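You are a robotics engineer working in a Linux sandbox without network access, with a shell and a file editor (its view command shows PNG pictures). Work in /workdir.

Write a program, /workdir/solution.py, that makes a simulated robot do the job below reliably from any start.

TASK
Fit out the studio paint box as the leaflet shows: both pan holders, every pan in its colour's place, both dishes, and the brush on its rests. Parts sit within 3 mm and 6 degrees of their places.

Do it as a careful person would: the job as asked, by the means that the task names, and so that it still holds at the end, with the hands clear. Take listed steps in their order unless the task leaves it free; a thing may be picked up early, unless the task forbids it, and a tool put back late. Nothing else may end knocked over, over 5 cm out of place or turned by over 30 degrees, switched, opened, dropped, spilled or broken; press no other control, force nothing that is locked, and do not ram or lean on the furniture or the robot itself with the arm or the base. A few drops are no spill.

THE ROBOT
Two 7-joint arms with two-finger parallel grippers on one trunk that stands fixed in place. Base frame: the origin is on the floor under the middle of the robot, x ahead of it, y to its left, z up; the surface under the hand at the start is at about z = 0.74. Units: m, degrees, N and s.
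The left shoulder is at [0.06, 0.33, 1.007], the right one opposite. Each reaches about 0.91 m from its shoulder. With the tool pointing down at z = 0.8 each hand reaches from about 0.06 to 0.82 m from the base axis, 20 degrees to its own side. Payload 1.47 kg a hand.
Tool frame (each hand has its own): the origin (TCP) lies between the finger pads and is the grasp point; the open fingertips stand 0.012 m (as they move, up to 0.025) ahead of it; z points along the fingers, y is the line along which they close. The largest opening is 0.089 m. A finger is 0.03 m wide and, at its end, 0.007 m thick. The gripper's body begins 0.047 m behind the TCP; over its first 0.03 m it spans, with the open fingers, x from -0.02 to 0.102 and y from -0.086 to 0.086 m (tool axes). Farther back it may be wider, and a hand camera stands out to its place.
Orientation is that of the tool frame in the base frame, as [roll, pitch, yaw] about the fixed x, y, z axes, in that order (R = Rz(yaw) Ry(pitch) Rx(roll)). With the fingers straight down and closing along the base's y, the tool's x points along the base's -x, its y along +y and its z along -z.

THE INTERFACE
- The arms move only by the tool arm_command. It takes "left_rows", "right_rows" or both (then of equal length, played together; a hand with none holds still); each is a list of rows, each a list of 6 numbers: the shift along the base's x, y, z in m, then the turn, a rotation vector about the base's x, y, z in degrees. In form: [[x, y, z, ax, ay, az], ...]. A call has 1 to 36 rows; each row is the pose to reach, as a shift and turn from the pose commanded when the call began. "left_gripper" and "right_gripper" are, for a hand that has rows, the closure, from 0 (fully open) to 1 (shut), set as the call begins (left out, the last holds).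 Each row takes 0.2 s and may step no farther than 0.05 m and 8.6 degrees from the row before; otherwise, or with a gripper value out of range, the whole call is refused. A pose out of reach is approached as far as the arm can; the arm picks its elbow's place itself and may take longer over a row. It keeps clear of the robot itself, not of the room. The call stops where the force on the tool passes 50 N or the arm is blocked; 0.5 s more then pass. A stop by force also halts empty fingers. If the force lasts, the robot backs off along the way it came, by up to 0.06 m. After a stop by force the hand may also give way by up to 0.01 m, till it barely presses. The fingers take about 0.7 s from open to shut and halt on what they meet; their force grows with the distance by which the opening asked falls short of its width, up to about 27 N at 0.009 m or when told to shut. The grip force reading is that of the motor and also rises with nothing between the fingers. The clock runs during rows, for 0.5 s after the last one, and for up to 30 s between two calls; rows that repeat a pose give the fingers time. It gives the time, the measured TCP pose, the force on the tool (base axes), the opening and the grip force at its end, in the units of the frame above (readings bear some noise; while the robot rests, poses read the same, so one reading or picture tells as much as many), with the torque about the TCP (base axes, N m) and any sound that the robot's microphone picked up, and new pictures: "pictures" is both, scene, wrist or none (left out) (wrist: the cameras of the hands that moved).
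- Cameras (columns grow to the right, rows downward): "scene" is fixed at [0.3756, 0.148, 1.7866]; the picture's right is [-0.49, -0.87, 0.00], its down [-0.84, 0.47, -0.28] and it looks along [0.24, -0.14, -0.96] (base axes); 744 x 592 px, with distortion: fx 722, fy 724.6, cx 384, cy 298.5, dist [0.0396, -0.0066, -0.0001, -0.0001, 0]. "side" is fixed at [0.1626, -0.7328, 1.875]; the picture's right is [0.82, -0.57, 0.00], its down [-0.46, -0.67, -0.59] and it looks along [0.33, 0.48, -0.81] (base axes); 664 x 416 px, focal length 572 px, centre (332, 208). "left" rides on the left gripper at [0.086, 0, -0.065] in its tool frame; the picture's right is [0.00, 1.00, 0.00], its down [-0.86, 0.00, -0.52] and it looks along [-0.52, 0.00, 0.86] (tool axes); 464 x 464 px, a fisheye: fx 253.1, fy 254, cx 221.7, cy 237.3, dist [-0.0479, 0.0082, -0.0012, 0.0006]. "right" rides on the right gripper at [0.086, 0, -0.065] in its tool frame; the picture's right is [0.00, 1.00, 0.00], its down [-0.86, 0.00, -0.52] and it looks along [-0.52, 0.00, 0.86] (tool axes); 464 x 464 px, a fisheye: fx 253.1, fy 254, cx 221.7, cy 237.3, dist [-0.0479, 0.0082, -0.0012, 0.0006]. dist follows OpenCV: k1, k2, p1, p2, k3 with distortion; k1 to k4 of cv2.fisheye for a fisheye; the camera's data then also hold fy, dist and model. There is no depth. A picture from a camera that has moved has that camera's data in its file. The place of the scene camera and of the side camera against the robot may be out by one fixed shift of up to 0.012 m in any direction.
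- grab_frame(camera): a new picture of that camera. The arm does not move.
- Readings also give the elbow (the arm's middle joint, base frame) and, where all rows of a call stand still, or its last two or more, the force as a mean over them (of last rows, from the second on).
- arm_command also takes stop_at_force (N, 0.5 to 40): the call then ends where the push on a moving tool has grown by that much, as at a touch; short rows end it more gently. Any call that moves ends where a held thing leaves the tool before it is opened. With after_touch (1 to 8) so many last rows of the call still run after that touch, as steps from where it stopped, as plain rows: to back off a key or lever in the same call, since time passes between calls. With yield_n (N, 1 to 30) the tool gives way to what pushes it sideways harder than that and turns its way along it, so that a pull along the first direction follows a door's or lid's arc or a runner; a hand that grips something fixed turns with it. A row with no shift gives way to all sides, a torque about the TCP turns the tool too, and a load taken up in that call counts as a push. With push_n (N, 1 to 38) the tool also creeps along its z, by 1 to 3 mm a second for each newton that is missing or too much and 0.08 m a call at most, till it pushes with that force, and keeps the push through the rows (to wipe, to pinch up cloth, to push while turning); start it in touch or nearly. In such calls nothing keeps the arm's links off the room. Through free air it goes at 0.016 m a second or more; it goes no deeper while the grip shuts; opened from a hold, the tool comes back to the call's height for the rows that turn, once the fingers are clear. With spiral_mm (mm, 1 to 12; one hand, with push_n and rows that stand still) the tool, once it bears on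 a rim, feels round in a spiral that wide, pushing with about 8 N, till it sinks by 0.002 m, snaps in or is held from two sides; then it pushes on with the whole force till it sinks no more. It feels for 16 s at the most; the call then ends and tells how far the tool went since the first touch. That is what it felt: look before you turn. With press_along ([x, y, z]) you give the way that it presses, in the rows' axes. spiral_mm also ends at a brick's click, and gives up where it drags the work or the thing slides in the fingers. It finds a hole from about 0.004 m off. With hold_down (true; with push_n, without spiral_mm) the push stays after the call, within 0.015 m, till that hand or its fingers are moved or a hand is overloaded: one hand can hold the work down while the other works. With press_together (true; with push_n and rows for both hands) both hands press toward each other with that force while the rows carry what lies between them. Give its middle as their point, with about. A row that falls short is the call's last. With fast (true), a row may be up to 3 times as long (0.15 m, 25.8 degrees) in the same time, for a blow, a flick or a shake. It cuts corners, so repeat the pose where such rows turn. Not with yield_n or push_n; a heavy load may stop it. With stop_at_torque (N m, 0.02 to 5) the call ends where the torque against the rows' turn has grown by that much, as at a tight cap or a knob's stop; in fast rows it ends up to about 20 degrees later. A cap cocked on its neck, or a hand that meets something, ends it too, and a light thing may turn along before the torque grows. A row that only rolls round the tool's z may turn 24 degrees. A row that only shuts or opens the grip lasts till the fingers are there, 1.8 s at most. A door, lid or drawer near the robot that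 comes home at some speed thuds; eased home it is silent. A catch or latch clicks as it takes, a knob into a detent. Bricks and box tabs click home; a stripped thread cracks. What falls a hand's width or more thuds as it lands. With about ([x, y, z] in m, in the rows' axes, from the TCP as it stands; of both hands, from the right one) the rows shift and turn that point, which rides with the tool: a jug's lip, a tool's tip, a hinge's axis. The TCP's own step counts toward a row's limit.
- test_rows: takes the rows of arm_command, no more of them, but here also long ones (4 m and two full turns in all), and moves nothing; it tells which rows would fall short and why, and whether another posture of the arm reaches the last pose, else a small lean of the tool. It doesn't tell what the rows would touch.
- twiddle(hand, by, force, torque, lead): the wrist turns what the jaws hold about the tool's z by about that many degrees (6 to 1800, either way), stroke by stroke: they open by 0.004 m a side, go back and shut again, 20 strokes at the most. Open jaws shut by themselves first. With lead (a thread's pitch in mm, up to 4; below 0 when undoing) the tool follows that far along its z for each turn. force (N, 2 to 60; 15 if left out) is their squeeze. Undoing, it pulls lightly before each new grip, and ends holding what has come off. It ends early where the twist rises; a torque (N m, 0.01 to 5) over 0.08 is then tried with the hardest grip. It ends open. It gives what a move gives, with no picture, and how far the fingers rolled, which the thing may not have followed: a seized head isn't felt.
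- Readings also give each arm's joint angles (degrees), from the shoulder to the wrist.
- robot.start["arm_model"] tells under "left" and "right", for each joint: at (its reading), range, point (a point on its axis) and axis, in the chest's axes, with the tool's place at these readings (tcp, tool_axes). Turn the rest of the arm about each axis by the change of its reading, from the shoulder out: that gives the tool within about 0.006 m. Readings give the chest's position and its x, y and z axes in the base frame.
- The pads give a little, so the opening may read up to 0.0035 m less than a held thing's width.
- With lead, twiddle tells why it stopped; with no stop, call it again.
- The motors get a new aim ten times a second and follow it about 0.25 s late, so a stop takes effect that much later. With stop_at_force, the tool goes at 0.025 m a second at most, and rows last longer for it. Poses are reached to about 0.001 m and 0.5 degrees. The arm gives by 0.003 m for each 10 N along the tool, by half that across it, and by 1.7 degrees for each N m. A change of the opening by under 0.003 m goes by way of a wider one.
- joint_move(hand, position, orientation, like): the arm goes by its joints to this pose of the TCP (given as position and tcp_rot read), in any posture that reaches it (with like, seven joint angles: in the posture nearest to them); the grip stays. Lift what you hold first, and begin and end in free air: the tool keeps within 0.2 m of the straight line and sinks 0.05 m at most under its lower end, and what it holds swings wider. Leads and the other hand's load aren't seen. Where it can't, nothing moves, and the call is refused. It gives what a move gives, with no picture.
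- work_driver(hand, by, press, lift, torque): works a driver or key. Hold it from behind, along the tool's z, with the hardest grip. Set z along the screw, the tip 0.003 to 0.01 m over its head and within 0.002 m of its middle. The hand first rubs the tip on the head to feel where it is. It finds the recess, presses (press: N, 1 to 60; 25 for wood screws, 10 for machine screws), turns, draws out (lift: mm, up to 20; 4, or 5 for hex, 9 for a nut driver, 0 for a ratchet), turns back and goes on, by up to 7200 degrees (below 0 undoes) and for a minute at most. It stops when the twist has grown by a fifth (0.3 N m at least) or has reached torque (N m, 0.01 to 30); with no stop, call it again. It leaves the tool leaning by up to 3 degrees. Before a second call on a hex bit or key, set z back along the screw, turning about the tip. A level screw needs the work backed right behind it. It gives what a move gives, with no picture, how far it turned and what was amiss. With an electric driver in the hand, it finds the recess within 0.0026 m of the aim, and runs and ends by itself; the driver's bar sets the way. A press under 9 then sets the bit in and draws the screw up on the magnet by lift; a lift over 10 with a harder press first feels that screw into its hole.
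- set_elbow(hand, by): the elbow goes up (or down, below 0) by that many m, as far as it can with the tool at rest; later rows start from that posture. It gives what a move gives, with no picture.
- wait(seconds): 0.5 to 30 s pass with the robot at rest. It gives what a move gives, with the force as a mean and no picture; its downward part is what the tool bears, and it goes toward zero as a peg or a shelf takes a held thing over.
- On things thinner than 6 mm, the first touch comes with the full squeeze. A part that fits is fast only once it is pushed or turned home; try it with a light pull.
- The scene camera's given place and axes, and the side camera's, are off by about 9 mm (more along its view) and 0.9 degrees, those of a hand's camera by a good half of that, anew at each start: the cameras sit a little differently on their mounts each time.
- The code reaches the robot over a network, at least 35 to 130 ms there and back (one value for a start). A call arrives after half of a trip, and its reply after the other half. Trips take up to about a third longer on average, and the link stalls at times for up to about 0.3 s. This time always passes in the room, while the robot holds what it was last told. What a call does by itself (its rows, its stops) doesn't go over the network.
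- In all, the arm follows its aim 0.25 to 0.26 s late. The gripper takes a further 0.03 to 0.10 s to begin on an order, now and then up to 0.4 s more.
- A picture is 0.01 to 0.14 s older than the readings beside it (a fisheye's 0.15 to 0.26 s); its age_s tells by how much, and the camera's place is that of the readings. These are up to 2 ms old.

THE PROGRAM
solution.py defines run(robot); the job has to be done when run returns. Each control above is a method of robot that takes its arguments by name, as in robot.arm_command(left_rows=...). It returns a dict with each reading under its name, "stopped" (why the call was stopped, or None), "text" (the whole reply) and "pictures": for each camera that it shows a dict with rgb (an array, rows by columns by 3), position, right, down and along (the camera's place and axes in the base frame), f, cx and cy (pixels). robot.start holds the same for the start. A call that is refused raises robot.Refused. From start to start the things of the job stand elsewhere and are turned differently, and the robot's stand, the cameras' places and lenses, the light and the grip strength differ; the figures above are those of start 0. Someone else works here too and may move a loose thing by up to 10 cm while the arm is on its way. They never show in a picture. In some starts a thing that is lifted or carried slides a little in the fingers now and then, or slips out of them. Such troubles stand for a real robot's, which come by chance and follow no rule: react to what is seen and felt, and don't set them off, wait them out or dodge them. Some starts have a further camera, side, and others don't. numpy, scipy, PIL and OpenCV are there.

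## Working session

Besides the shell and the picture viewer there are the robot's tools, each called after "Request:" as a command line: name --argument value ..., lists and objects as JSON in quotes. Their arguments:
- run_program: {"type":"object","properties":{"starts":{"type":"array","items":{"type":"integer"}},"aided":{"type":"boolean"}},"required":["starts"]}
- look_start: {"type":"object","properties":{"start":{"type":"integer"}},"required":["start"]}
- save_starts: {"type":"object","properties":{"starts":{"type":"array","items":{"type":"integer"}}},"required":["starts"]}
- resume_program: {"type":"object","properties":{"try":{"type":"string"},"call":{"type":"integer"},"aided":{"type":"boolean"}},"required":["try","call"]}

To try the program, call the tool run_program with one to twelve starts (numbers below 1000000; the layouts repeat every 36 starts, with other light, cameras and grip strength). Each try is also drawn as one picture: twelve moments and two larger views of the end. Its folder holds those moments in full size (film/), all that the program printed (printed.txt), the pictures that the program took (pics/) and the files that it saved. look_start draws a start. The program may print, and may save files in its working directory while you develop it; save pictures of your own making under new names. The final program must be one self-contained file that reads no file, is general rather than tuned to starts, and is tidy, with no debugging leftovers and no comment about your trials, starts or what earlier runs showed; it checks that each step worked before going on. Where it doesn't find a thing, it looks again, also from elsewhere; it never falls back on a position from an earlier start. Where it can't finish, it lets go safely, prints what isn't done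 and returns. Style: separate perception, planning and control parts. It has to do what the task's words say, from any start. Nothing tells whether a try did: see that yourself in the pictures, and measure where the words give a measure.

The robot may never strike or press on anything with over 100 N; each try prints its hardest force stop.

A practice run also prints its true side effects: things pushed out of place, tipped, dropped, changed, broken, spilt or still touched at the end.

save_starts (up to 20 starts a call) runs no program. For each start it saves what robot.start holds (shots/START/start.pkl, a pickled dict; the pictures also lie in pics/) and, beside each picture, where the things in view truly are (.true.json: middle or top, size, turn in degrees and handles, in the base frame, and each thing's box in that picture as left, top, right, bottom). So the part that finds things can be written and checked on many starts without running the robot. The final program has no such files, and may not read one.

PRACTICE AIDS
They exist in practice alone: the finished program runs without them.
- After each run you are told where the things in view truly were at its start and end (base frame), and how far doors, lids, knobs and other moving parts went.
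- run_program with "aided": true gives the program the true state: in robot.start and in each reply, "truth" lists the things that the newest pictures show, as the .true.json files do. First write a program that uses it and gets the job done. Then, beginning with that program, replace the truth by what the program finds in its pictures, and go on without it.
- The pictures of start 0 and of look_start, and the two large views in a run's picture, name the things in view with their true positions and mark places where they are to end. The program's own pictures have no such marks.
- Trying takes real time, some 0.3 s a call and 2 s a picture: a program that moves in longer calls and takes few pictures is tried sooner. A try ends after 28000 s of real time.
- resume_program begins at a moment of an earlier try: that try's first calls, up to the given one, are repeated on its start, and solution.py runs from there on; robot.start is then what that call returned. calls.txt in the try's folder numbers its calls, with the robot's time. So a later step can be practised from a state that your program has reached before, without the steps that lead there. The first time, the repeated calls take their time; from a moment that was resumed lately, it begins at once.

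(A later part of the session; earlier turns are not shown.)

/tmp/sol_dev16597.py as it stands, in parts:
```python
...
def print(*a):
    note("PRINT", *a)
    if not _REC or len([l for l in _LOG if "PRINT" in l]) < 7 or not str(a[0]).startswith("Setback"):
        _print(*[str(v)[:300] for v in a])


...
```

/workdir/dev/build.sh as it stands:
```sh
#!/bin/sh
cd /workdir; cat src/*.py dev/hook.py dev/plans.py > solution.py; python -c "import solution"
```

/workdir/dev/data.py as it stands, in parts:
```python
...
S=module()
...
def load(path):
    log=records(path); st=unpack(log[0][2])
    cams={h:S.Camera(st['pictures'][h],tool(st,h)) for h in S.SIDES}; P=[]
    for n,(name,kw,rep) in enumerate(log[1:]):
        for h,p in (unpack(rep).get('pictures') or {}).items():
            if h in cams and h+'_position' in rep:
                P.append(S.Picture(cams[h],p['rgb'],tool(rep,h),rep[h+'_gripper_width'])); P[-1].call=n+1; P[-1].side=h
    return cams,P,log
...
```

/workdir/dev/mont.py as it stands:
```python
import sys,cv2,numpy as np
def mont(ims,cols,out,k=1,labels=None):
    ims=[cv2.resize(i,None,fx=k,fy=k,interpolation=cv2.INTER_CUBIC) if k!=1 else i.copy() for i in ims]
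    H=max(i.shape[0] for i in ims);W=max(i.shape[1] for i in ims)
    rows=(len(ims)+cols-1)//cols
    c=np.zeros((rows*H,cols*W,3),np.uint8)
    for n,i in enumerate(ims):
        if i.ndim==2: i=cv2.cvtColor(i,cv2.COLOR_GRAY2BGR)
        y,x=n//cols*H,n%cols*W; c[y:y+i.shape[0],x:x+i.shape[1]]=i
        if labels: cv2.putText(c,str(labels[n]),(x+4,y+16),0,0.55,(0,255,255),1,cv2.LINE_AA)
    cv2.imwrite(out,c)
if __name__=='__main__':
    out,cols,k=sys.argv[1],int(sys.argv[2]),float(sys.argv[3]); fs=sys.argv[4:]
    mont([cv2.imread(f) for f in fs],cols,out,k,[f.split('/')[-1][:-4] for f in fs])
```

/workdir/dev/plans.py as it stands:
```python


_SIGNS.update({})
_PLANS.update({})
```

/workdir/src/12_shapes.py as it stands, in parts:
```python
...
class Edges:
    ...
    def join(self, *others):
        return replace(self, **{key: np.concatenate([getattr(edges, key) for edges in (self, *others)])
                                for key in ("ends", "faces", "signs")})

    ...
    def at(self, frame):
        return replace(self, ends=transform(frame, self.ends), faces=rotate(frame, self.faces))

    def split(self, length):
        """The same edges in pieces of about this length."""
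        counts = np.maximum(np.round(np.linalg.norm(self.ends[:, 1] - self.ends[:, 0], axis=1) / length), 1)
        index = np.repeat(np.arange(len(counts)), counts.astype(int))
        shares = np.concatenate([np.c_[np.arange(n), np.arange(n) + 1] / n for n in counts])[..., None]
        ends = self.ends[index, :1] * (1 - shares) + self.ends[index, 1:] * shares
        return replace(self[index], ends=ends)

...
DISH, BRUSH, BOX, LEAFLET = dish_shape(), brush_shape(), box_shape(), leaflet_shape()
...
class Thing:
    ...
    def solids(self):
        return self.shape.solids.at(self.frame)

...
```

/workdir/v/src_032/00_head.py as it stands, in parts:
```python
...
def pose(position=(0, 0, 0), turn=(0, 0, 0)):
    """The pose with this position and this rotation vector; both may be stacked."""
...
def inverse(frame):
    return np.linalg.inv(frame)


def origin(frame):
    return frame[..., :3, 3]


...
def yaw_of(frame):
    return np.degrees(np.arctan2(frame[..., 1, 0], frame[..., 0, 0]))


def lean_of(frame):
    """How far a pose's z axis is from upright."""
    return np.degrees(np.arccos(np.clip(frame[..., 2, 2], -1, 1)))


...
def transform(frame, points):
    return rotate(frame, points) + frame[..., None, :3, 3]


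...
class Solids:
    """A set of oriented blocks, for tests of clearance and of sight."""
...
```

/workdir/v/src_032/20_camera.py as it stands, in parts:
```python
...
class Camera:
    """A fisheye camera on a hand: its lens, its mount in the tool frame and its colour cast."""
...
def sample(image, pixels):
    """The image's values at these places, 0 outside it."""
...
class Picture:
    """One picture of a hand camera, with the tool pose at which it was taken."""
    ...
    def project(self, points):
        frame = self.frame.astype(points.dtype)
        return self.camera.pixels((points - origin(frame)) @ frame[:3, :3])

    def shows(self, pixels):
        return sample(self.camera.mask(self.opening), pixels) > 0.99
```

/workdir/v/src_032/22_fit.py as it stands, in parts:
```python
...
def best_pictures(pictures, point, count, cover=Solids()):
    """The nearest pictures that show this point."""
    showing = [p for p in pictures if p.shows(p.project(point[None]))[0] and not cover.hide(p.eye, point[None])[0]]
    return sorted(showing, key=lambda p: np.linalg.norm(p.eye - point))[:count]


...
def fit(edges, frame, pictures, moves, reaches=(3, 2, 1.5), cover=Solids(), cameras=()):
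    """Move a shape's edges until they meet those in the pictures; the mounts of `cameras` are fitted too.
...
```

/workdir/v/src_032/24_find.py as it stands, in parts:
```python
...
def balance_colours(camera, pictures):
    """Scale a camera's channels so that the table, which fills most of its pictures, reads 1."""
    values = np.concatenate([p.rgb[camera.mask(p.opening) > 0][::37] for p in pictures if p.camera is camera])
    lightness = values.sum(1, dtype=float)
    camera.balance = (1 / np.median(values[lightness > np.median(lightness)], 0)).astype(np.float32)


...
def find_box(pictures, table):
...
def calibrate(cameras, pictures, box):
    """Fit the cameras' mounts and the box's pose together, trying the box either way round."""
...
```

Request:
run_program --starts '[113,114,115,116,117,118,119,120,121,122]'

```text
start 113: the program ran to its end; ended at 723 s after 270 calls; force stops 0; side effects: none; picture: runs/032_start113/film.png
truly, at the start (base frame, m): studio paint box middle [0.53, 0.032, 0.755], turned -7.0 degrees; full pan holder middle [0.678, 0.262, 0.77], turned -90.0 degrees; yellow full pan middle [0.39, 0.3, 0.745], turned -25.0 degrees; orange full pan middle [0.723, 0.096, 0.745], turned -105.0 degrees; red full pan middle [0.837, 0.333, 0.745], turned -1.0 degrees; pink full pan middle [0.562, 0.161, 0.754], turned 146.0 degrees; purple full pan middle [0.41, 0.165, 0.745], turned -169.0 degrees; blue full pan middle [0.634, 0.241, 0.754], turned -103.0 degrees; green full pan middle [0.615, 0.204, 0.754], turned 85.0 degrees; half pan holder middle [0.74, 0.262, 0.77], turned -90.0 degrees; cream half pan middle [0.658, -0.101, 0.745], turned -164.0 degrees; gold half pan middle [0.697, -0.326, 0.754],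 turned -108.0 degrees; brown half pan middle [0.672, -0.291, 0.754], turned -160.0 degrees; green half pan middle [0.722, -0.415, 0.745], turned 35.0 degrees; teal half pan middle [0.538, -0.237, 0.754], turned 171.0 degrees; blue half pan middle [0.489, -0.21, 0.745], turned 66.0 degrees
truly, at the end (base frame, m): studio paint box middle [0.529, 0.033, 0.755], turned -7.0 degrees; full pan holder middle [0.537, 0.088, 0.765], turned -7.0 degrees; yellow full pan middle [0.459, 0.098, 0.763], turned -7.0 degrees; orange full pan middle [0.485, 0.094, 0.763], turned 173.0 degrees; red full pan middle [0.511, 0.091, 0.763], turned -7.0 degrees; pink full pan middle [0.537, 0.088, 0.763], turned 174.0 degrees; purple full pan middle [0.563, 0.084, 0.763], turned 173.0 degrees; blue full pan middle [0.589, 0.081, 0.763], turned -8.0 degrees; green full pan middle [0.615, 0.078, 0.763], turned 173.0 degrees; half pan holder middle [0.531, 0.038, 0.765], turned -7.0 degrees; cream half pan middle [0.451, 0.049, 0.763], turned 173.0 degrees; gold half pan middle [0.473, 0.046, 0.763], turned -7.0 degrees; brown half pan middle [0.497, 0.043, 0.763], turned 173.0 degrees; green half pan middle [0.519, 0.04, 0.763], turned -7.0 degrees; teal half pan middle [0.542, 0.037, 0.763], turned 173.0 degrees; blue half pan middle [0.565, 0.034, 0.763], turned -7.0 degrees
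The paint box is fitted out.

start 114: the program ran to its end; ended at 828 s after 289 calls; force stops 0; side effects: none; picture: runs/032_start114/film.png
truly, at the start (base frame, m): studio paint box middle [0.555, -0.003, 0.755], turned -91.0 degrees; full pan holder middle [0.678, 0.262, 0.77], turned -90.0 degrees; yellow full pan middle [0.831, 0.334, 0.745], turned 72.0 degrees; orange full pan middle [0.628, 0.272, 0.754], turned -133.0 degrees; red full pan middle [0.47, 0.304, 0.745], turned -126.0 degrees; pink full pan middle [0.714, 0.297, 0.754], turned 152.0 degrees; purple full pan middle [0.772, 0.256, 0.745], turned -84.0 degrees; blue full pan middle [0.453, 0.372, 0.745], turned -27.0 degrees; green full pan middle [0.482, 0.204, 0.745], turned -84.0 degrees; half pan holder middle [0.74, 0.262, 0.77], turned -90.0 degrees; cream half pan middle [0.724, -0.117, 0.745], turned -139.0 degrees; gold half pan middle [0.774, -0.281, 0.745], turned 137.0 degrees; brown half pan middle [0.674, -0.162, 0.754], turned 124.0 degrees; green half pan middle [0.532, -0.237, 0.754], turned -166.0 degrees; teal half pan middle [0.429, -0.392, 0.745], turned 134.0 degrees; blue half pan middle [0.704, 0.085, 0.745], turned -8.0 degrees
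truly, at the end (base frame, m): studio paint box middle [0.555, -0.003, 0.755], turned -91.0 degrees; full pan holder middle [0.611, -0.004, 0.765], turned -91.0 degrees; yellow full pan middle [0.611, 0.075, 0.763], turned 89.0 degrees; orange full pan middle [0.611, 0.049, 0.763], turned 89.0 degrees; red full pan middle [0.612, 0.023, 0.763], turned 89.0 degrees; pink full pan middle [0.611, -0.004, 0.763], turned 89.0 degrees; purple full pan middle [0.611, -0.03, 0.763], turned -90.0 degrees; blue full pan middle [0.611, -0.057, 0.763], turned -90.0 degrees; green full pan middle [0.611, -0.083, 0.763], turned -91.0 degrees; half pan holder middle [0.561, -0.003, 0.765], turned -91.0 degrees; cream half pan middle [0.562, 0.078, 0.763], turned -91.0 degrees; gold half pan middle [0.562, 0.055, 0.763], turned -91.0 degrees; brown half pan middle [0.561, 0.032, 0.763], turned -91.0 degrees; green half pan middle [0.561, 0.008, 0.763], turned -90.0 degrees; teal half pan middle [0.56, -0.015, 0.763], turned -90.0 degrees; blue half pan middle [0.56, -0.038, 0.763], turned -91.0 degrees
The paint box is fitted out.

start 115: the program ran to its end; ended at 1008 s after 339 calls; force stops 0; side effects: none; picture: runs/032_start115/film.png
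truly, at the start (base frame, m): studio paint box middle [0.606, 0.053, 0.755], turned -177.0 degrees; full pan holder middle [0.728, 0.312, 0.77], turned -90.0 degrees; yellow full pan middle [0.596, 0.284, 0.754], turned 59.0 degrees; orange full pan middle [0.69, 0.396, 0.754], turned -95.0 degrees; red full pan middle [0.682, 0.495, 0.745], turned -176.0 degrees; pink full pan middle [0.443, 0.303, 0.745], turned -97.0 degrees; purple full pan middle [0.729, 0.438, 0.75], turned 45.0 degrees; blue full pan middle [0.723, 0.18, 0.745], turned 93.0 degrees; green full pan middle [0.542, 0.486, 0.745], turned -169.0 degrees; half pan holder middle [0.79, 0.312, 0.77], turned -90.0 degrees; cream half pan middle [0.537, -0.165, 0.745], turned 60.0 degrees; gold half pan middle [0.796, -0.312, 0.754], turned 90.0 degrees; brown half pan middle [0.698, -0.078, 0.745], turned -101.0 degrees; green half pan middle [0.6, -0.223, 0.754], turned -111.0 degrees; teal half pan middle [0.611, -0.323, 0.754], turned 45.0 degrees; blue half pan middle [0.671, -0.197, 0.754], turned -176.0 degrees
truly, at the end (base frame, m): studio paint box middle [0.606, 0.053, 0.755], turned -177.0 degrees; full pan holder middle [0.61, -0.003, 0.765], turned 3.0 degrees; yellow full pan middle [0.689, 0.001, 0.763], turned 3.0 degrees; orange full pan middle [0.663, 0.0, 0.763], turned 3.0 degrees; red full pan middle [0.636, -0.002, 0.763], turned -177.0 degrees; pink full pan middle [0.61, -0.003, 0.763], turned 3.0 degrees; purple full pan middle [0.584, -0.005, 0.763], turned 3.0 degrees; blue full pan middle [0.557, -0.006, 0.763], turned 3.0 degrees; green full pan middle [0.531, -0.007, 0.763], turned -177.0 degrees; half pan holder middle [0.607, 0.049, 0.765], turned -177.0 degrees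; cream half pan middle [0.688, 0.053, 0.763], turned -176.0 degrees; gold half pan middle [0.665, 0.051, 0.763], turned 3.0 degrees; brown half pan middle [0.642, 0.05, 0.763], turned 4.0 degrees; green half pan middle [0.619, 0.049, 0.763], turned -176.0 degrees; teal half pan middle [0.596, 0.048, 0.763], turned 3.0 degrees; blue half pan middle [0.572, 0.047, 0.763], turned -177.0 degrees
Setback: the right hand stopped short (stopped in row 14 (right hand): the held thing left the tool; the commanded pose is now the measured one).
The paint box is fitted out.

start 116: the program ran to its end; ended at 1130 s after 378 calls; force stops 0; side effects: none; picture: runs/032_start116/film.png
truly, at the start (base frame, m): studio paint box middle [0.571, 0.103, 0.755], turned -98.0 degrees; full pan holder middle [0.678, 0.362, 0.77], turned -90.0 degrees; yellow full pan middle [0.721, 0.15, 0.745], turned 116.0 degrees; orange full pan middle [0.606, 0.334, 0.754], turned 150.0 degrees; red full pan middle [0.704, 0.215, 0.745], turned -79.0 degrees; pink full pan middle [0.454, 0.356, 0.745], turned 129.0 degrees; purple full pan middle [0.69, 0.486, 0.751], turned -23.0 degrees; blue full pan middle [0.434, 0.537, 0.745], turned -36.0 degrees; green full pan middle [0.617, 0.494, 0.749], turned 102.0 degrees; half pan holder middle [0.74, 0.362, 0.77], turned -90.0 degrees; cream half pan middle [0.794, -0.171, 0.745], turned 16.0 degrees; gold half pan middle [0.648, -0.221, 0.754], turned -34.0 degrees; brown half pan middle [0.402, -0.307, 0.745], turned 131.0 degrees; green half pan middle [0.647, -0.269, 0.754], turned 83.0 degrees; teal half pan middle [0.617, -0.074, 0.754], turned 98.0 degrees; blue half pan middle [0.484, -0.285, 0.745], turned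 11.0 degrees
truly, at the end (base frame, m): studio paint box middle [0.571, 0.104, 0.755], turned -98.0 degrees; full pan holder middle [0.627, 0.096, 0.765], turned 82.0 degrees; yellow full pan middle [0.638, 0.174, 0.763], turned -98.0 degrees; orange full pan middle [0.635, 0.148, 0.763], turned -98.0 degrees; red full pan middle [0.631, 0.123, 0.763], turned 82.0 degrees; pink full pan middle [0.627, 0.096, 0.763], turned -98.0 degrees; purple full pan middle [0.623, 0.07, 0.763], turned 82.0 degrees; blue full pan middle [0.62, 0.043, 0.763], turned -98.0 degrees; green full pan middle [0.617, 0.017, 0.763], turned -98.0 degrees; half pan holder middle [0.576, 0.103, 0.765], turned 82.0 degrees; cream half pan middle [0.588, 0.183, 0.763], turned -98.0 degrees; gold half pan middle [0.584, 0.16, 0.763], turned 82.0 degrees; brown half pan middle [0.581, 0.137, 0.763], turned -98.0 degrees; green half pan middle [0.578, 0.114, 0.763], turned -98.0 degrees; teal half pan middle [0.575, 0.091, 0.763], turned -98.0 degrees; blue half pan middle [0.571, 0.068, 0.763], turned 82.0 degrees
Setback: the left hand stopped short (stopped in row 9 (left hand): the held thing left the tool; the commanded pose is now the measured one).
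The paint box is fitted out.

start 117: the program ran to its end; ended at 1005 s after 350 calls; force stops 0; side effects: none; picture: runs/032_start117/film.png
truly, at the start (base frame, m): studio paint box middle [0.505, -0.059, 0.755], turned 167.0 degrees; full pan holder middle [0.678, 0.212, 0.77], turned -90.0 degrees; yellow full pan middle [0.388, 0.234, 0.745], turned -47.0 degrees; orange full pan middle [0.768, 0.23, 0.749], turned -91.0 degrees; red full pan middle [0.836, 0.225, 0.745], turned 121.0 degrees; pink full pan middle [0.521, 0.129, 0.752], turned 91.0 degrees; purple full pan middle [0.642, 0.389, 0.745], turned 161.0 degrees; blue full pan middle [0.475, 0.31, 0.745], turned 110.0 degrees; green full pan middle [0.735, -0.075, 0.745], turned -1.0 degrees; half pan holder middle [0.743, 0.212, 0.77], turned -91.0 degrees; cream half pan middle [0.727, -0.155, 0.745], turned 61.0 degrees; gold half pan middle [0.64, -0.438, 0.745], turned 92.0 degrees; brown half pan middle [0.668, -0.002, 0.745], turned -25.0 degrees; green half pan middle [0.601, -0.254, 0.754], turned 162.0 degrees; teal half pan middle [0.726, -0.441, 0.749], turned 166.0 degrees; blue half pan middle [0.421, -0.357, 0.745], turned -106.0 degrees
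truly, at the end (base frame, m): studio paint box middle [0.506, -0.06, 0.755], turned 167.0 degrees; full pan holder middle [0.493, -0.115, 0.765], turned -13.0 degrees; yellow full pan middle [0.571, -0.132, 0.763], turned -13.0 degrees; orange full pan middle [0.545, -0.127, 0.763], turned 167.0 degrees; red full pan middle [0.519, -0.12, 0.763], turned -13.0 degrees; pink full pan middle [0.494, -0.115, 0.763], turned 167.0 degrees; purple full pan middle [0.468, -0.109, 0.763], turned 167.0 degrees; blue full pan middle [0.442, -0.103, 0.763], turned 167.0 degrees; green full pan middle [0.416, -0.097, 0.763], turned -13.0 degrees; half pan holder middle [0.505, -0.065, 0.765], turned -12.0 degrees; cream half pan middle [0.584, -0.082, 0.763], turned -13.0 degrees; gold half pan middle [0.562, -0.077, 0.763], turned -12.0 degrees; brown half pan middle [0.539, -0.072, 0.763], turned -12.0 degrees; green half pan middle [0.516, -0.068, 0.763], turned 168.0 degrees; teal half pan middle [0.493, -0.062, 0.763], turned 168.0 degrees; blue half pan middle [0.471, -0.057, 0.763], turned -13.0 degrees
Setback: the full pan is not where it was seen.
The paint box is fitted out.

start 118: the program ran to its end; ended at 901 s after 315 calls; force stops 0; side effects: none; picture: runs/032_start118/film.png
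truly, at the start (base frame, m): studio paint box middle [0.57, -0.096, 0.755], turned -90.0 degrees; full pan holder middle [0.678, 0.162, 0.77], turned -90.0 degrees; yellow full pan middle [0.604, 0.066, 0.754], turned -112.0 degrees; orange full pan middle [0.816, 0.19, 0.745], turned 82.0 degrees; red full pan middle [0.525, 0.287, 0.749], turned 118.0 degrees; pink full pan middle [0.773, 0.241, 0.745], turned 108.0 degrees; purple full pan middle [0.695, -0.145, 0.745], turned -36.0 degrees; blue full pan middle [0.625, 0.261, 0.754], turned 138.0 degrees; green full pan middle [0.459, 0.193, 0.745], turned 81.0 degrees; half pan holder middle [0.74, 0.162, 0.77], turned -90.0 degrees; cream half pan middle [0.631, -0.377, 0.754], turned -90.0 degrees; gold half pan middle [0.457, -0.282, 0.745], turned 110.0 degrees; brown half pan middle [0.419, -0.189, 0.745], turned -59.0 degrees; green half pan middle [0.668, -0.368, 0.754], turned -117.0 degrees; teal half pan middle [0.767, -0.448, 0.745], turned 179.0 degrees; blue half pan middle [0.685, -0.216, 0.745], turned -87.0 degrees
truly, at the end (base frame, m): studio paint box middle [0.57, -0.096, 0.755], turned -90.0 degrees; full pan holder middle [0.626, -0.097, 0.765], turned -90.0 degrees; yellow full pan middle [0.627, -0.018, 0.763], turned -90.0 degrees; orange full pan middle [0.627, -0.045, 0.763], turned 89.0 degrees; red full pan middle [0.626, -0.071, 0.763], turned 90.0 degrees; pink full pan middle [0.626, -0.097, 0.763], turned 90.0 degrees; purple full pan middle [0.626, -0.123, 0.763], turned 90.0 degrees; blue full pan middle [0.626, -0.15, 0.763], turned 90.0 degrees; green full pan middle [0.625, -0.177, 0.763], turned 90.0 degrees; half pan holder middle [0.576, -0.097, 0.765], turned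 -91.0 degrees; cream half pan middle [0.576, -0.016, 0.763], turned -91.0 degrees; gold half pan middle [0.576, -0.039, 0.763], turned -91.0 degrees; brown half pan middle [0.576, -0.062, 0.763], turned -90.0 degrees; green half pan middle [0.576, -0.085, 0.763], turned -91.0 degrees; teal half pan middle [0.576, -0.109, 0.763], turned 89.0 degrees; blue half pan middle [0.576, -0.132, 0.763], turned -91.0 degrees
The paint box is fitted out.

start 119: the program ran to its end; ended at 1083 s after 390 calls; force stops 0; side effects: none; picture: runs/032_start119/film.png
truly, at the start (base frame, m): studio paint box middle [0.615, -0.064, 0.755], turned -91.0 degrees; full pan holder middle [0.728, 0.212, 0.77], turned -90.0 degrees; yellow full pan middle [0.431, 0.107, 0.745], turned 7.0 degrees; orange full pan middle [0.873, 0.237, 0.745], turned -140.0 degrees; red full pan middle [0.654, 0.387, 0.745], turned -159.0 degrees; pink full pan middle [0.475, 0.341, 0.745], turned 116.0 degrees; purple full pan middle [0.466, 0.173, 0.745], turned -61.0 degrees; blue full pan middle [0.733, 0.082, 0.749], turned 139.0 degrees; green full pan middle [0.65, 0.093, 0.752], turned 6.0 degrees; half pan holder middle [0.79, 0.212, 0.77], turned -90.0 degrees; cream half pan middle [0.714, -0.296, 0.754], turned -120.0 degrees; gold half pan middle [0.627, -0.306, 0.754], turned -128.0 degrees; brown half pan middle [0.667, -0.281, 0.754], turned -55.0 degrees; green half pan middle [0.773, -0.413, 0.754], turned 146.0 degrees; teal half pan middle [0.794, -0.163, 0.745], turned 93.0 degrees; blue half pan middle [0.754, -0.127, 0.745], turned 65.0 degrees
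truly, at the end (base frame, m): studio paint box middle [0.615, -0.064, 0.755], turned -91.0 degrees; full pan holder middle [0.671, -0.065, 0.765], turned -91.0 degrees; yellow full pan middle [0.672, 0.013, 0.763], turned -91.0 degrees; orange full pan middle [0.672, -0.012, 0.763], turned -92.0 degrees; red full pan middle [0.671, -0.039, 0.763], turned 89.0 degrees; pink full pan middle [0.671, -0.065, 0.763], turned 88.0 degrees; purple full pan middle [0.67, -0.092, 0.763], turned -91.0 degrees; blue full pan middle [0.67, -0.118, 0.763], turned -92.0 degrees; green full pan middle [0.669, -0.145, 0.763], turned 89.0 degrees; half pan holder middle [0.62, -0.065, 0.765], turned 89.0 degrees; cream half pan middle [0.622, 0.016, 0.763], turned -91.0 degrees; gold half pan middle [0.622, -0.007, 0.763], turned -92.0 degrees; brown half pan middle [0.621, -0.031, 0.763], turned 89.0 degrees; green half pan middle [0.62, -0.054, 0.763], turned -91.0 degrees; teal half pan middle [0.62, -0.076, 0.763], turned 89.0 degrees; blue half pan middle [0.62, -0.1, 0.763], turned 90.0 degrees
Setback: the left hand stopped short (stopped in row 3 (left hand): the held thing left the tool; the commanded pose is now the measured one).
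Setback: the left hand stopped short (out of reach).
The paint box is fitted out.

start 120: the program ran to its end; ended at 829 s after 291 calls; force stops 0; side effects: none; picture: runs/032_start120/film.png
truly, at the start (base frame, m): studio paint box middle [0.479, -0.007, 0.755], turned 3.0 degrees; full pan holder middle [0.678, 0.262, 0.77], turned -90.0 degrees; yellow full pan middle [0.638, 0.041, 0.745], turned -115.0 degrees; orange full pan middle [0.561, 0.266, 0.754], turned 77.0 degrees; red full pan middle [0.397, 0.298, 0.745], turned 74.0 degrees; pink full pan middle [0.366, 0.187, 0.745], turned 39.0 degrees; purple full pan middle [0.724, -0.004, 0.745], turned -42.0 degrees; blue full pan middle [0.606, 0.411, 0.745], turned -48.0 degrees; green full pan middle [0.511, 0.437, 0.745], turned -40.0 degrees; half pan holder middle [0.74, 0.262, 0.77], turned -90.0 degrees; cream half pan middle [0.677, -0.09, 0.745], turned 96.0 degrees; gold half pan middle [0.572, -0.406, 0.745], turned -174.0 degrees; brown half pan middle [0.734, -0.368, 0.754], turned 10.0 degrees; green half pan middle [0.557, -0.298, 0.754], turned 167.0 degrees; teal half pan middle [0.487, -0.264, 0.745], turned 141.0 degrees; blue half pan middle [0.581, -0.201, 0.754], turned 104.0 degrees
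truly, at the end (base frame, m): studio paint box middle [0.479, -0.007, 0.755], turned 3.0 degrees; full pan holder middle [0.475, 0.049, 0.765], turned 3.0 degrees; yellow full pan middle [0.396, 0.045, 0.763], turned 3.0 degrees; orange full pan middle [0.423, 0.046, 0.763], turned -177.0 degrees; red full pan middle [0.449, 0.048, 0.763], turned 3.0 degrees; pink full pan middle [0.475, 0.049, 0.763], turned 3.0 degrees; purple full pan middle [0.502, 0.051, 0.763], turned 3.0 degrees; blue full pan middle [0.528, 0.052, 0.763], turned 4.0 degrees; green full pan middle [0.554, 0.054, 0.763], turned 3.0 degrees; half pan holder middle [0.479, -0.001, 0.765], turned 3.0 degrees; cream half pan middle [0.398, -0.005, 0.763], turned -177.0 degrees; gold half pan middle [0.421, -0.004, 0.763], turned 3.0 degrees; brown half pan middle [0.444, -0.003, 0.763], turned 3.0 degrees; green half pan middle [0.468, -0.002, 0.763], turned -177.0 degrees; teal half pan middle [0.49, -0.001, 0.763], turned -177.0 degrees; blue half pan middle [0.514, 0.0, 0.763], turned -177.0 degrees
Setback: the fingers do not hold the full pan as they should.
The paint box is fitted out.

start 121: the program ran to its end; ended at 854 s after 308 calls; force stops 0; side effects: none; picture: runs/032_start121/film.png
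truly, at the start (base frame, m): studio paint box middle [0.53, -0.041, 0.755], turned 89.0 degrees; full pan holder middle [0.728, 0.212, 0.77], turned -90.0 degrees; yellow full pan middle [0.864, 0.303, 0.745], turned -98.0 degrees; orange full pan middle [0.668, -0.063, 0.745], turned 167.0 degrees; red full pan middle [0.46, 0.362, 0.745], turned 159.0 degrees; pink full pan middle [0.686, -0.113, 0.745], turned 37.0 degrees; purple full pan middle [0.584, 0.395, 0.745], turned 152.0 degrees; blue full pan middle [0.454, 0.165, 0.745], turned 111.0 degrees; green full pan middle [0.52, 0.178, 0.745], turned 115.0 degrees; half pan holder middle [0.79, 0.212, 0.77], turned -90.0 degrees; cream half pan middle [0.528, -0.335, 0.745], turned 28.0 degrees; gold half pan middle [0.677, -0.188, 0.745], turned -89.0 degrees; brown half pan middle [0.714, -0.389, 0.754], turned -67.0 degrees; green half pan middle [0.446, -0.328, 0.745], turned 8.0 degrees; teal half pan middle [0.601, -0.291, 0.754], turned -116.0 degrees; blue half pan middle [0.672, -0.252, 0.754], turned -106.0 degrees
truly, at the end (base frame, m): studio paint box middle [0.529, -0.041, 0.755], turned 90.0 degrees; full pan holder middle [0.473, -0.04, 0.765], turned -90.0 degrees; yellow full pan middle [0.472, -0.12, 0.763], turned -91.0 degrees; orange full pan middle [0.473, -0.093, 0.763], turned -90.0 degrees; red full pan middle [0.472, -0.066, 0.763], turned 89.0 degrees; pink full pan middle [0.473, -0.04, 0.763], turned 90.0 degrees; purple full pan middle [0.473, -0.013, 0.763], turned 89.0 degrees; blue full pan middle [0.473, 0.013, 0.763], turned 90.0 degrees; green full pan middle [0.473, 0.039, 0.763], turned 90.0 degrees; half pan holder middle [0.524, -0.041, 0.765], turned 90.0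 degrees; cream half pan middle [0.523, -0.122, 0.763], turned 90.0 degrees; gold half pan middle [0.523, -0.098, 0.763], turned -90.0 degrees; brown half pan middle [0.523, -0.075, 0.763], turned 90.0 degrees; green half pan middle [0.523, -0.052, 0.763], turned 90.0 degrees; teal half pan middle [0.523, -0.029, 0.763], turned -90.0 degrees; blue half pan middle [0.524, -0.006, 0.763], turned -90.0 degrees
Setback: the fingers do not hold the full pan as they should.
The paint box is fitted out.

start 122: the program ran to its end; ended at 897 s after 320 calls; force stops 0; side effects: none; picture: runs/032_start122/film.png
truly, at the start (base frame, m): studio paint box middle [0.646, -0.033, 0.755], turned 11.0 degrees; full pan holder middle [0.728, 0.212, 0.77], turned -90.0 degrees; yellow full pan middle [0.732, 0.369, 0.745], turned -95.0 degrees; orange full pan middle [0.759, 0.174, 0.754], turned -163.0 degrees; red full pan middle [0.542, 0.382, 0.745], turned 156.0 degrees; pink full pan middle [0.86, 0.216, 0.745], turned -100.0 degrees; purple full pan middle [0.683, 0.236, 0.754], turned -47.0 degrees; blue full pan middle [0.479, 0.299, 0.745], turned 9.0 degrees; green full pan middle [0.428, 0.101, 0.745], turned 11.0 degrees; half pan holder middle [0.79, 0.212, 0.77], turned -90.0 degrees; cream half pan middle [0.535, -0.454, 0.745], turned 58.0 degrees; gold half pan middle [0.5, -0.313, 0.745], turned 2.0 degrees; brown half pan middle [0.654, -0.314, 0.754], turned -142.0 degrees; green half pan middle [0.526, -0.41, 0.745], turned 15.0 degrees; teal half pan middle [0.735, -0.409, 0.754], turned -152.0 degrees; blue half pan middle [0.601, -0.166, 0.745], turned 100.0 degrees
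truly, at the end (base frame, m): studio paint box middle [0.646, -0.032, 0.755], turned 10.0 degrees; full pan holder middle [0.636, 0.023, 0.765], turned 10.0 degrees; yellow full pan middle [0.559, 0.008, 0.763], turned 10.0 degrees; orange full pan middle [0.584, 0.013, 0.763], turned -170.0 degrees; red full pan middle [0.611, 0.018, 0.763], turned -170.0 degrees; pink full pan middle [0.637, 0.023, 0.763], turned -170.0 degrees; purple full pan middle [0.663, 0.027, 0.763], turned 10.0 degrees; blue full pan middle [0.689, 0.032, 0.763], turned 10.0 degrees; green full pan middle [0.715, 0.037, 0.763], turned 10.0 degrees; half pan holder middle [0.646, -0.027, 0.765], turned -170.0 degrees; cream half pan middle [0.566, -0.041, 0.763], turned -170.0 degrees; gold half pan middle [0.589, -0.037, 0.763], turned 10.0 degrees; brown half pan middle [0.611, -0.033, 0.763], turned -171.0 degrees; green half pan middle [0.635, -0.029, 0.763], turned 10.0 degrees; teal half pan middle [0.657, -0.025, 0.763], turned -169.0 degrees; blue half pan middle [0.679, -0.02, 0.763], turned -170.0 degrees
The paint box is fitted out.
```

```bash
cd /workdir; md5sum solution.py v/final_032.py; ls runs/032_start119 runs/032_start119/film; ls runs/032_start119/pics | tail -6; cat dev/t62.py; cat runs/032_start119/pics/$(ls runs/032_start119/pics | grep json | tail -1) | head -c 900; echo; head -5 runs/032_start119/calls.txt | cut -c1-300
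```

```text
cad77927d043ff73214c7dfaebc4b881  solution.py
cad77927d043ff73214c7dfaebc4b881  v/final_032.py
runs/032_start119:
calls.txt
film
film.png
pics
printed.txt
solution.py

runs/032_start119/film:
00_0s.png
01_37s.png
02_64s.png
03_136s.png
04_171s.png
05_252s.png
06_314s.png
07_462s.png
08_574s.png
09_793s.png
10_931s.png
11_1083s.png
438_left.json
438_left.png
439_left.json
439_left.png
440_left.json
440_left.png
# wrist pictures of a final-build run that show a point best:  t62 RUN x y z first last
import sys,glob,json,cv2,numpy as np
d='/workdir/runs/'+sys.argv[1]; c=np.array([float(v) for v in sys.argv[2:5]])/1000; a,b=int(sys.argv[5]),int(sys.argv[6]); L=[]
for f in sorted(glob.glob(d+'/pics/*.json')):
    n=int(f.split('/')[-1].split('_')[0]); j=json.load(open(f))
    if a<=n<=b and j.get('model')=='fisheye':
        v=c-j['position']; ang=np.degrees(np.arccos(v@j['along']/np.linalg.norm(v)))
        if ang<45: L.append((np.linalg.norm(v),f))
ims=[]
for r,f in sorted(L)[:6]:
    im=cv2.imread(f[:-4]+'png'); cv2.putText(im,f.split('/')[-1],(4,14),0,.5,(0,0,255),1); ims.append(im)
while len(ims)%3: ims.append(0*ims[0])
cv2.imwrite('/workdir/v/m.png',np.vstack([np.hstack(ims[i:i+3]) for i in range(0,len(ims),3)]))
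{"position": [0.6303, -0.0598, 0.9514], "right": [-0.9376, 0.3477, 0.0003], "down": [0.3424, 0.9231, 0.1752], "along": [0.0607, 0.1644, -0.9846], "f": 253.1, "cx": 221.7, "cy": 237.3, "fy": 254.0, "dist": [-0.0479, 0.0082, -0.0012, 0.0006], "model": "fisheye", "age_s": 0.223}
1 3.7 s joint_move
2 7.2 s joint_move
3 8.8 s arm_command
4 10.8 s arm_command
5 12.7 s arm_command
```

View /workdir/runs/032_start119/film.png

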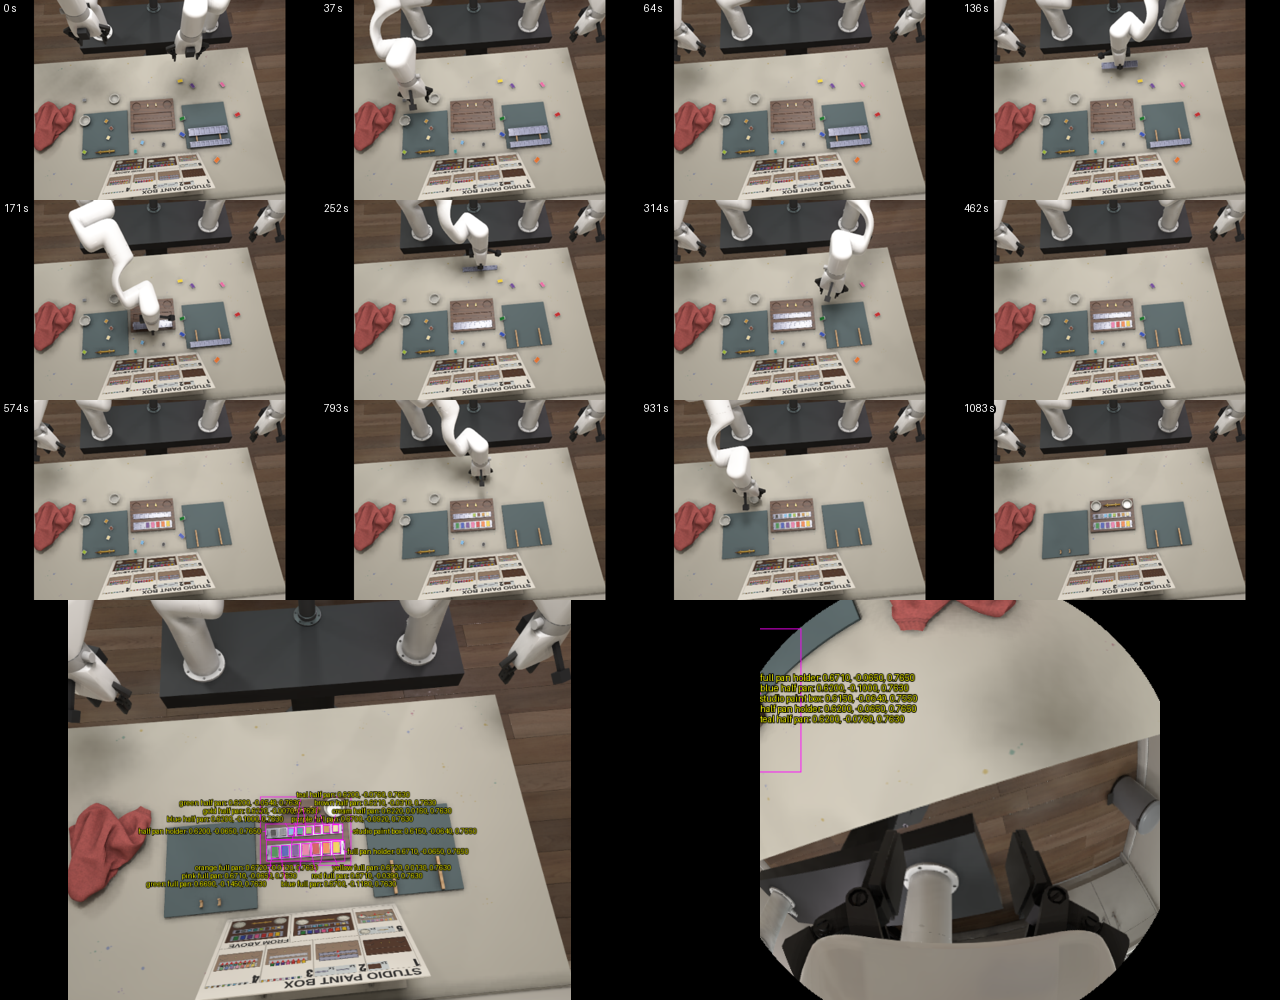

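```bash
cd /workdir/dev; cat > t77.py <<'EOF'
# final-build runs: measure every part against its place from the last wrist pictures; rectified views -> v/m.png
from data import *
MM=S.MM; out=[]
M0=S.pose([.086,0,-.065]); M0[:3,:3]=S.Rotation.from_matrix(np.c_[[0,1,0],[-.86,0,-.52],[-.52,0,.86]]).as_matrix()
for d in sorted(glob.glob('/workdir/runs/'+sys.argv[1])):
    cams={}; P=[]
    fs=[f for f in sorted(glob.glob(d+'/pics/*.json')) if f.endswith(('left.json','right.json')) and not f.split('/')[-1].startswith('000')]
    for f in fs[:30]+fs[-12:]:
        j=json.load(open(f)); j['rgb']=cv2.imread(f[:-4]+'png')[...,::-1].copy(); side=f.split('_')[-1][:-5]
        fr=S.pose(j['position']); fr[:3,:3]=S.Rotation.from_matrix(np.c_[j['right'],j['down'],j['along']]).as_matrix(); T=fr@S.inverse(M0)
        cams.setdefault(side,S.Camera(j,T)); P.append(S.Picture(cams[side],j['rgb'],T,.062))
    for c in cams.values(): S.balance_colours(c,P[:18])
    box=S.find_box(P[:18],.74); S.calibrate(list(cams.values()),P[:30],box); V=P[-12:]
    fr,q=S.fit(S.BOX.edges,box.frame,V,S.SLIDING,(8,5,3,2)); rep={}
    for pl in S.PLACES:
        t=fr@pl.frame; views=S.best_pictures(V,S.origin(t),6)
        if pl.shape in S.HOLDERS: continue
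        f,qq=S.fit(pl.shape.edges,t,views,S.LEVEL if pl.shape is not S.DISH else [0,1,2,3,4],(4,3,2,1.5)); o=S.inverse(t)@f
        ang=S.lean_of(o) if pl.shape is S.DISH else abs(S.yaw_of(o))
        rep.setdefault(pl.shape.name,[]).append((np.linalg.norm(S.origin(o))/MM,ang,-qq))
    print(d.split('/')[-1],'boxq %.2f'%q,'; '.join('%s %.1f mm %.1f deg q%.2f'%(k,*np.abs(np.max(v,0))) for k,v in rep.items()),flush=True)
    u,v=np.meshgrid(np.arange(-120,120,.6),np.arange(88,-88,-.6)); pts=S.transform(fr,np.c_[u.ravel(),v.ravel(),0*u.ravel()+10]*MM).reshape(u.shape+(3,))
    best=sorted(V,key=lambda p:-p.shows(p.project(pts[::8,::8])).mean()+.3*np.linalg.norm((p.eye-S.origin(fr))[:2]))[0]
    im=np.clip(S.sample(best.image,best.project(pts))*150,0,255).astype(np.uint8)[...,::-1].copy(); cv2.putText(im,d.split('/')[-1],(4,14),0,.5,(0,0,255),1); out.append(im)
while len(out)%4: out.append(0*out[0])
cv2.imwrite('/workdir/v/m.png',np.vstack([np.hstack(out[i:i+4]) for i in range(0,len(out),4)]))
EOF
timeout 550 python t77.py '032_*'
```

```text
032_start113 boxq 0.42 full pan 1.5 mm 1.0 deg q0.86; half pan 3.9 mm 2.1 deg q0.22; dish 0.9 mm 1.0 deg q0.86; brush 2.5 mm 0.3 deg q0.72
032_start114 boxq 0.44 full pan 1.7 mm 0.9 deg q0.79; half pan 3.7 mm 1.0 deg q0.25; dish 0.9 mm 1.1 deg q0.77; brush 2.0 mm 0.0 deg q0.72
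032_start115 boxq 0.45 full pan 1.3 mm 0.3 deg q0.77; half pan 1.6 mm 2.1 deg q0.42; dish 0.8 mm 1.6 deg q0.74; brush 1.3 mm 0.5 deg q0.67
032_start116 boxq 0.44 full pan 1.5 mm 0.4 deg q0.66; half pan 8.4 mm 1.1 deg q0.27; dish 1.2 mm 1.8 deg q0.74; brush 1.1 mm 0.4 deg q0.85
032_start117 boxq 0.47 full pan 2.2 mm 0.6 deg q0.69; half pan 2.7 mm 1.2 deg q0.55; dish 1.2 mm 1.9 deg q0.76; brush 1.0 mm 0.4 deg q0.66
032_start118 boxq 0.47 full pan 0.8 mm 0.8 deg q0.80; half pan 1.6 mm 0.7 deg q0.37; dish 1.4 mm 2.1 deg q0.79; brush 1.2 mm 0.2 deg q0.78
032_start119 boxq 0.44 full pan 1.8 mm 0.5 deg q0.81; half pan 4.6 mm 1.6 deg q0.20; dish 1.1 mm 1.6 deg q0.84; brush 1.6 mm 0.1 deg q0.82
032_start120 boxq 0.45 full pan 1.5 mm 0.9 deg q0.91; half pan 3.6 mm 1.1 deg q0.08; dish 0.8 mm 1.3 deg q0.84; brush 1.0 mm 0.0 deg q0.64
032_start121 boxq 0.48 full pan 2.3 mm 0.7 deg q0.99; half pan 1.5 mm 1.1 deg q0.69; dish 1.1 mm 1.5 deg q0.88; brush 0.3 mm 0.0 deg q0.67
032_start122 boxq 0.49 full pan 1.4 mm 0.6 deg q0.99; half pan 3.2 mm 1.0 deg q0.34; dish 1.2 mm 0.7 deg q0.88; brush 1.1 mm 0.0 deg q0.74
```

View /workdir/v/m.png

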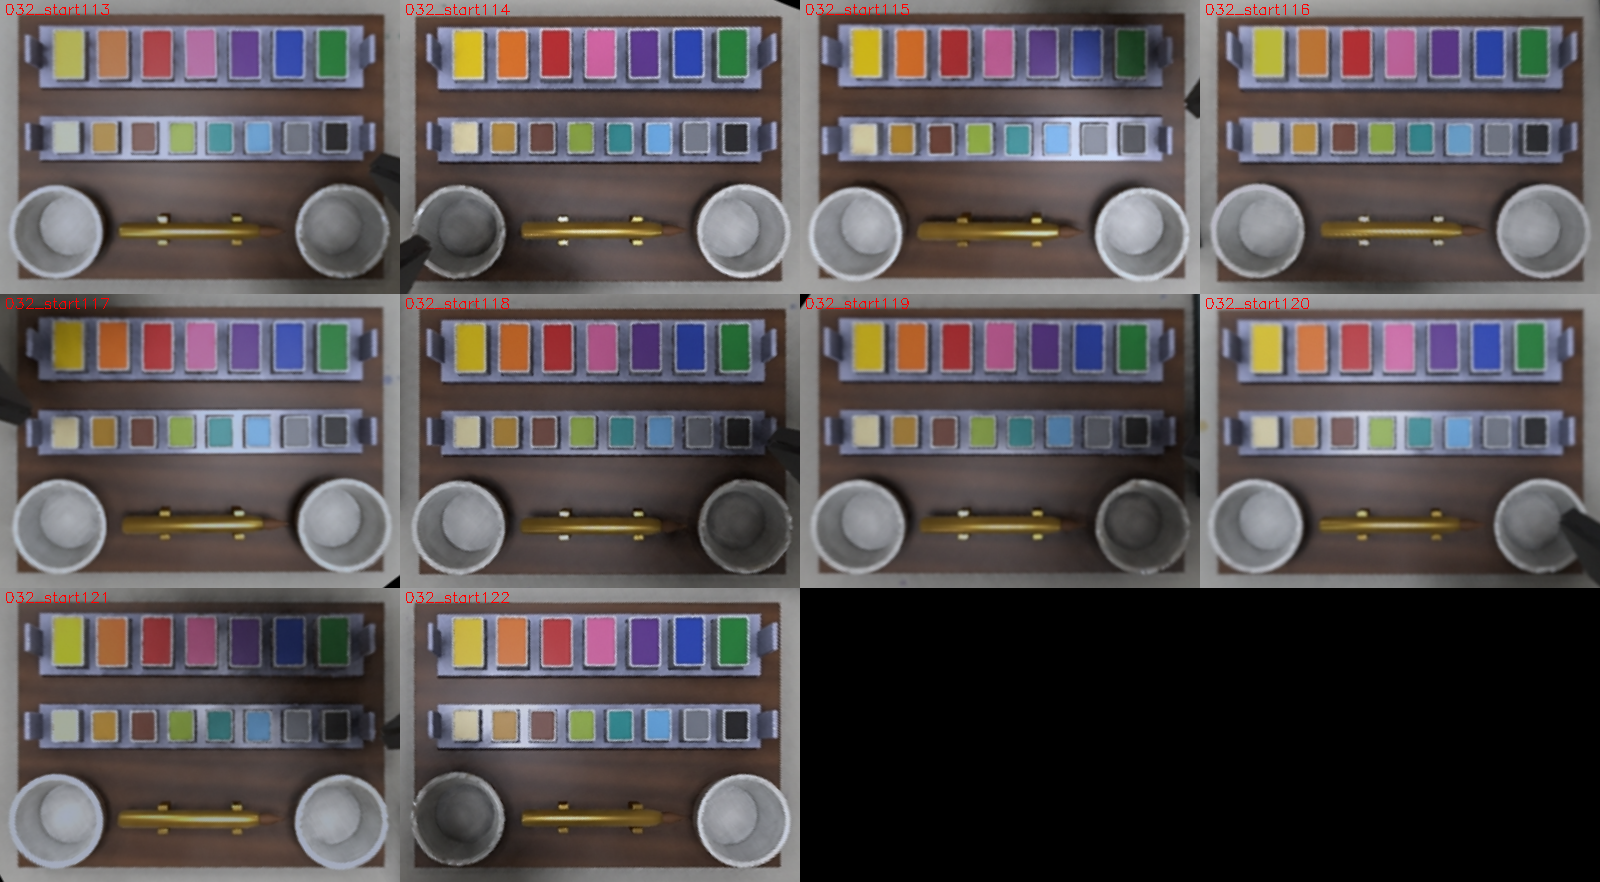

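```bash
cd /workdir/dev; python - <<'EOF'
s=open('t77.py').read()
s=s.replace("        rep.setdefault(pl.shape.name,[])","        if pl.shape is S.BRUSH or np.linalg.norm(S.origin(o))>2.4*MM or pl.name in ('half pan 7','half pan 8'): print('   ',pl.name,np.round(S.origin(o)/MM,1),'q%.2f'%qq,end=';')\n        rep.setdefault(pl.shape.name,[])")
s=s.replace("print(d.split('/')[-1],'boxq %.2f'%q,'; '.join('%s %.1f mm %.1f deg q%.2f'%(k,*np.abs(np.max(v,0))) for k,v in rep.items()),flush=True)","print('  <-',d[-3:])")
s=s.replace("fr,q=S.fit(S.BOX.edges,box.frame,V,S.SLIDING,(8,5,3,2))","fr,q=S.fit(S.BOX.edges,box.frame,V,S.SLIDING,(8,5,3,2)); fr,q=S.fit(S.BOX.edges,fr,V,S.SLIDING,(3,2,1.5),S.Solids.join([p.shape.solids.at(fr@p.frame) for p in S.PLACES]))")
open('t78.py','w').write(s)
EOF
timeout 550 python t78.py '032_*'
```

```text
    half pan 1 [-0.7 -2.  -3.3] q0.22;    half pan 7 [0.5 0.2 1. ] q0.92;    half pan 8 [0.2 0.7 0.8] q0.93;    brush [-0.1 -0.7 -2.4] q0.72;  <- 113
    half pan 1 [-1.3 -2.1 -2.7] q0.25;    half pan 7 [-0.4  0.9  1.3] q0.85;    half pan 8 [-0.   0.5  1.1] q0.81;    brush [ 1.1 -0.1 -1.7] q0.72;  <- 114
    half pan 7 [-0.9 -0.8  0.7] q0.82;    half pan 8 [-1.   0.   0.2] q0.85;    brush [ 0.2  0.1 -1.2] q0.67;  <- 115
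    half pan 1 [ 2.2 -2.  -4.5] q0.30;    half pan 2 [1.2 0.1 2.8] q0.65;    half pan 7 [-0.1 -0.1  1. ] q0.85;    half pan 8 [0.  0.3 0.8] q0.90;    brush [ 0.3  0.  -1.1] q0.83;  <- 116
    half pan 5 [ 0.2 -0.2  2.6] q0.75;    half pan 6 [-0.7 -0.   2.4] q0.57;    half pan 7 [-1.3 -0.1  2.3] q0.63;    half pan 8 [-1.2  0.8  1.2] q0.78;    brush [ 0.7  0.  -0.7] q0.65;  <- 117
    half pan 7 [0.6 0.5 0.5] q0.85;    half pan 8 [0.5 0.4 0.3] q0.95;    brush [ 0.2 -0.7 -0.9] q0.80;  <- 118
    half pan 1 [-1.  -2.2 -4. ] q0.20;    half pan 7 [-0.   0.1  1.7] q0.93;    half pan 8 [-0.5  0.7  1.2] q0.92;    brush [ 0.3 -0.5 -1.5] q0.80;  <- 119
    half pan 1 [-0.4 -1.8 -3.1] q0.08;    half pan 7 [0.6 0.4 0.8] q0.95;    half pan 8 [-0.1  0.8  0.8] q0.95;    brush [0.9 0.3 0.3] q0.64;  <- 120
    half pan 7 [0.  0.6 1.4] q1.00;    half pan 8 [-0.2  0.5  1.2] q1.00;    brush [ 0.2  0.2 -0. ] q0.67;  <- 121
    half pan 1 [-0.6 -2.  -2.4] q0.34;    half pan 7 [-0.2  0.7  1.6] q1.00;    half pan 8 [-0.2  0.2  1.7] q1.00;    brush [ 0.5  0.2 -1. ] q0.72;  <- 122
```

```bash
cd /workdir
cat runs/032_start119/printed.txt; awk '{d=$2-p; p=$2; if (NF>4 || $4!="arm_command") print $0, "dt", d}' runs/032_start119/calls.txt | head -30; grep -c 'out of reach' runs/0[23]*/printed.txt | grep -v ':0'
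```

```text
Setback: the left hand stopped short (stopped in row 3 (left hand): the held thing left the tool; the commanded pose is now the measured one).
Setback: the left hand stopped short (out of reach).
The paint box is fitted out.
1 3.7 s joint_move dt 3.7
2 7.2 s joint_move dt 3.5
29 65.8 s joint_move dt 1.4
79 247.6 s joint_move dt 1.5
131 400.0 s joint_move dt 1.5
209 614.6 s joint_move dt 1.7
234 689.1 s joint_move dt 1.5
323 895.0 s joint_move dt 1.3
383 1054.0 s joint_move dt 1.4
runs/032_start119/printed.txt:1
```

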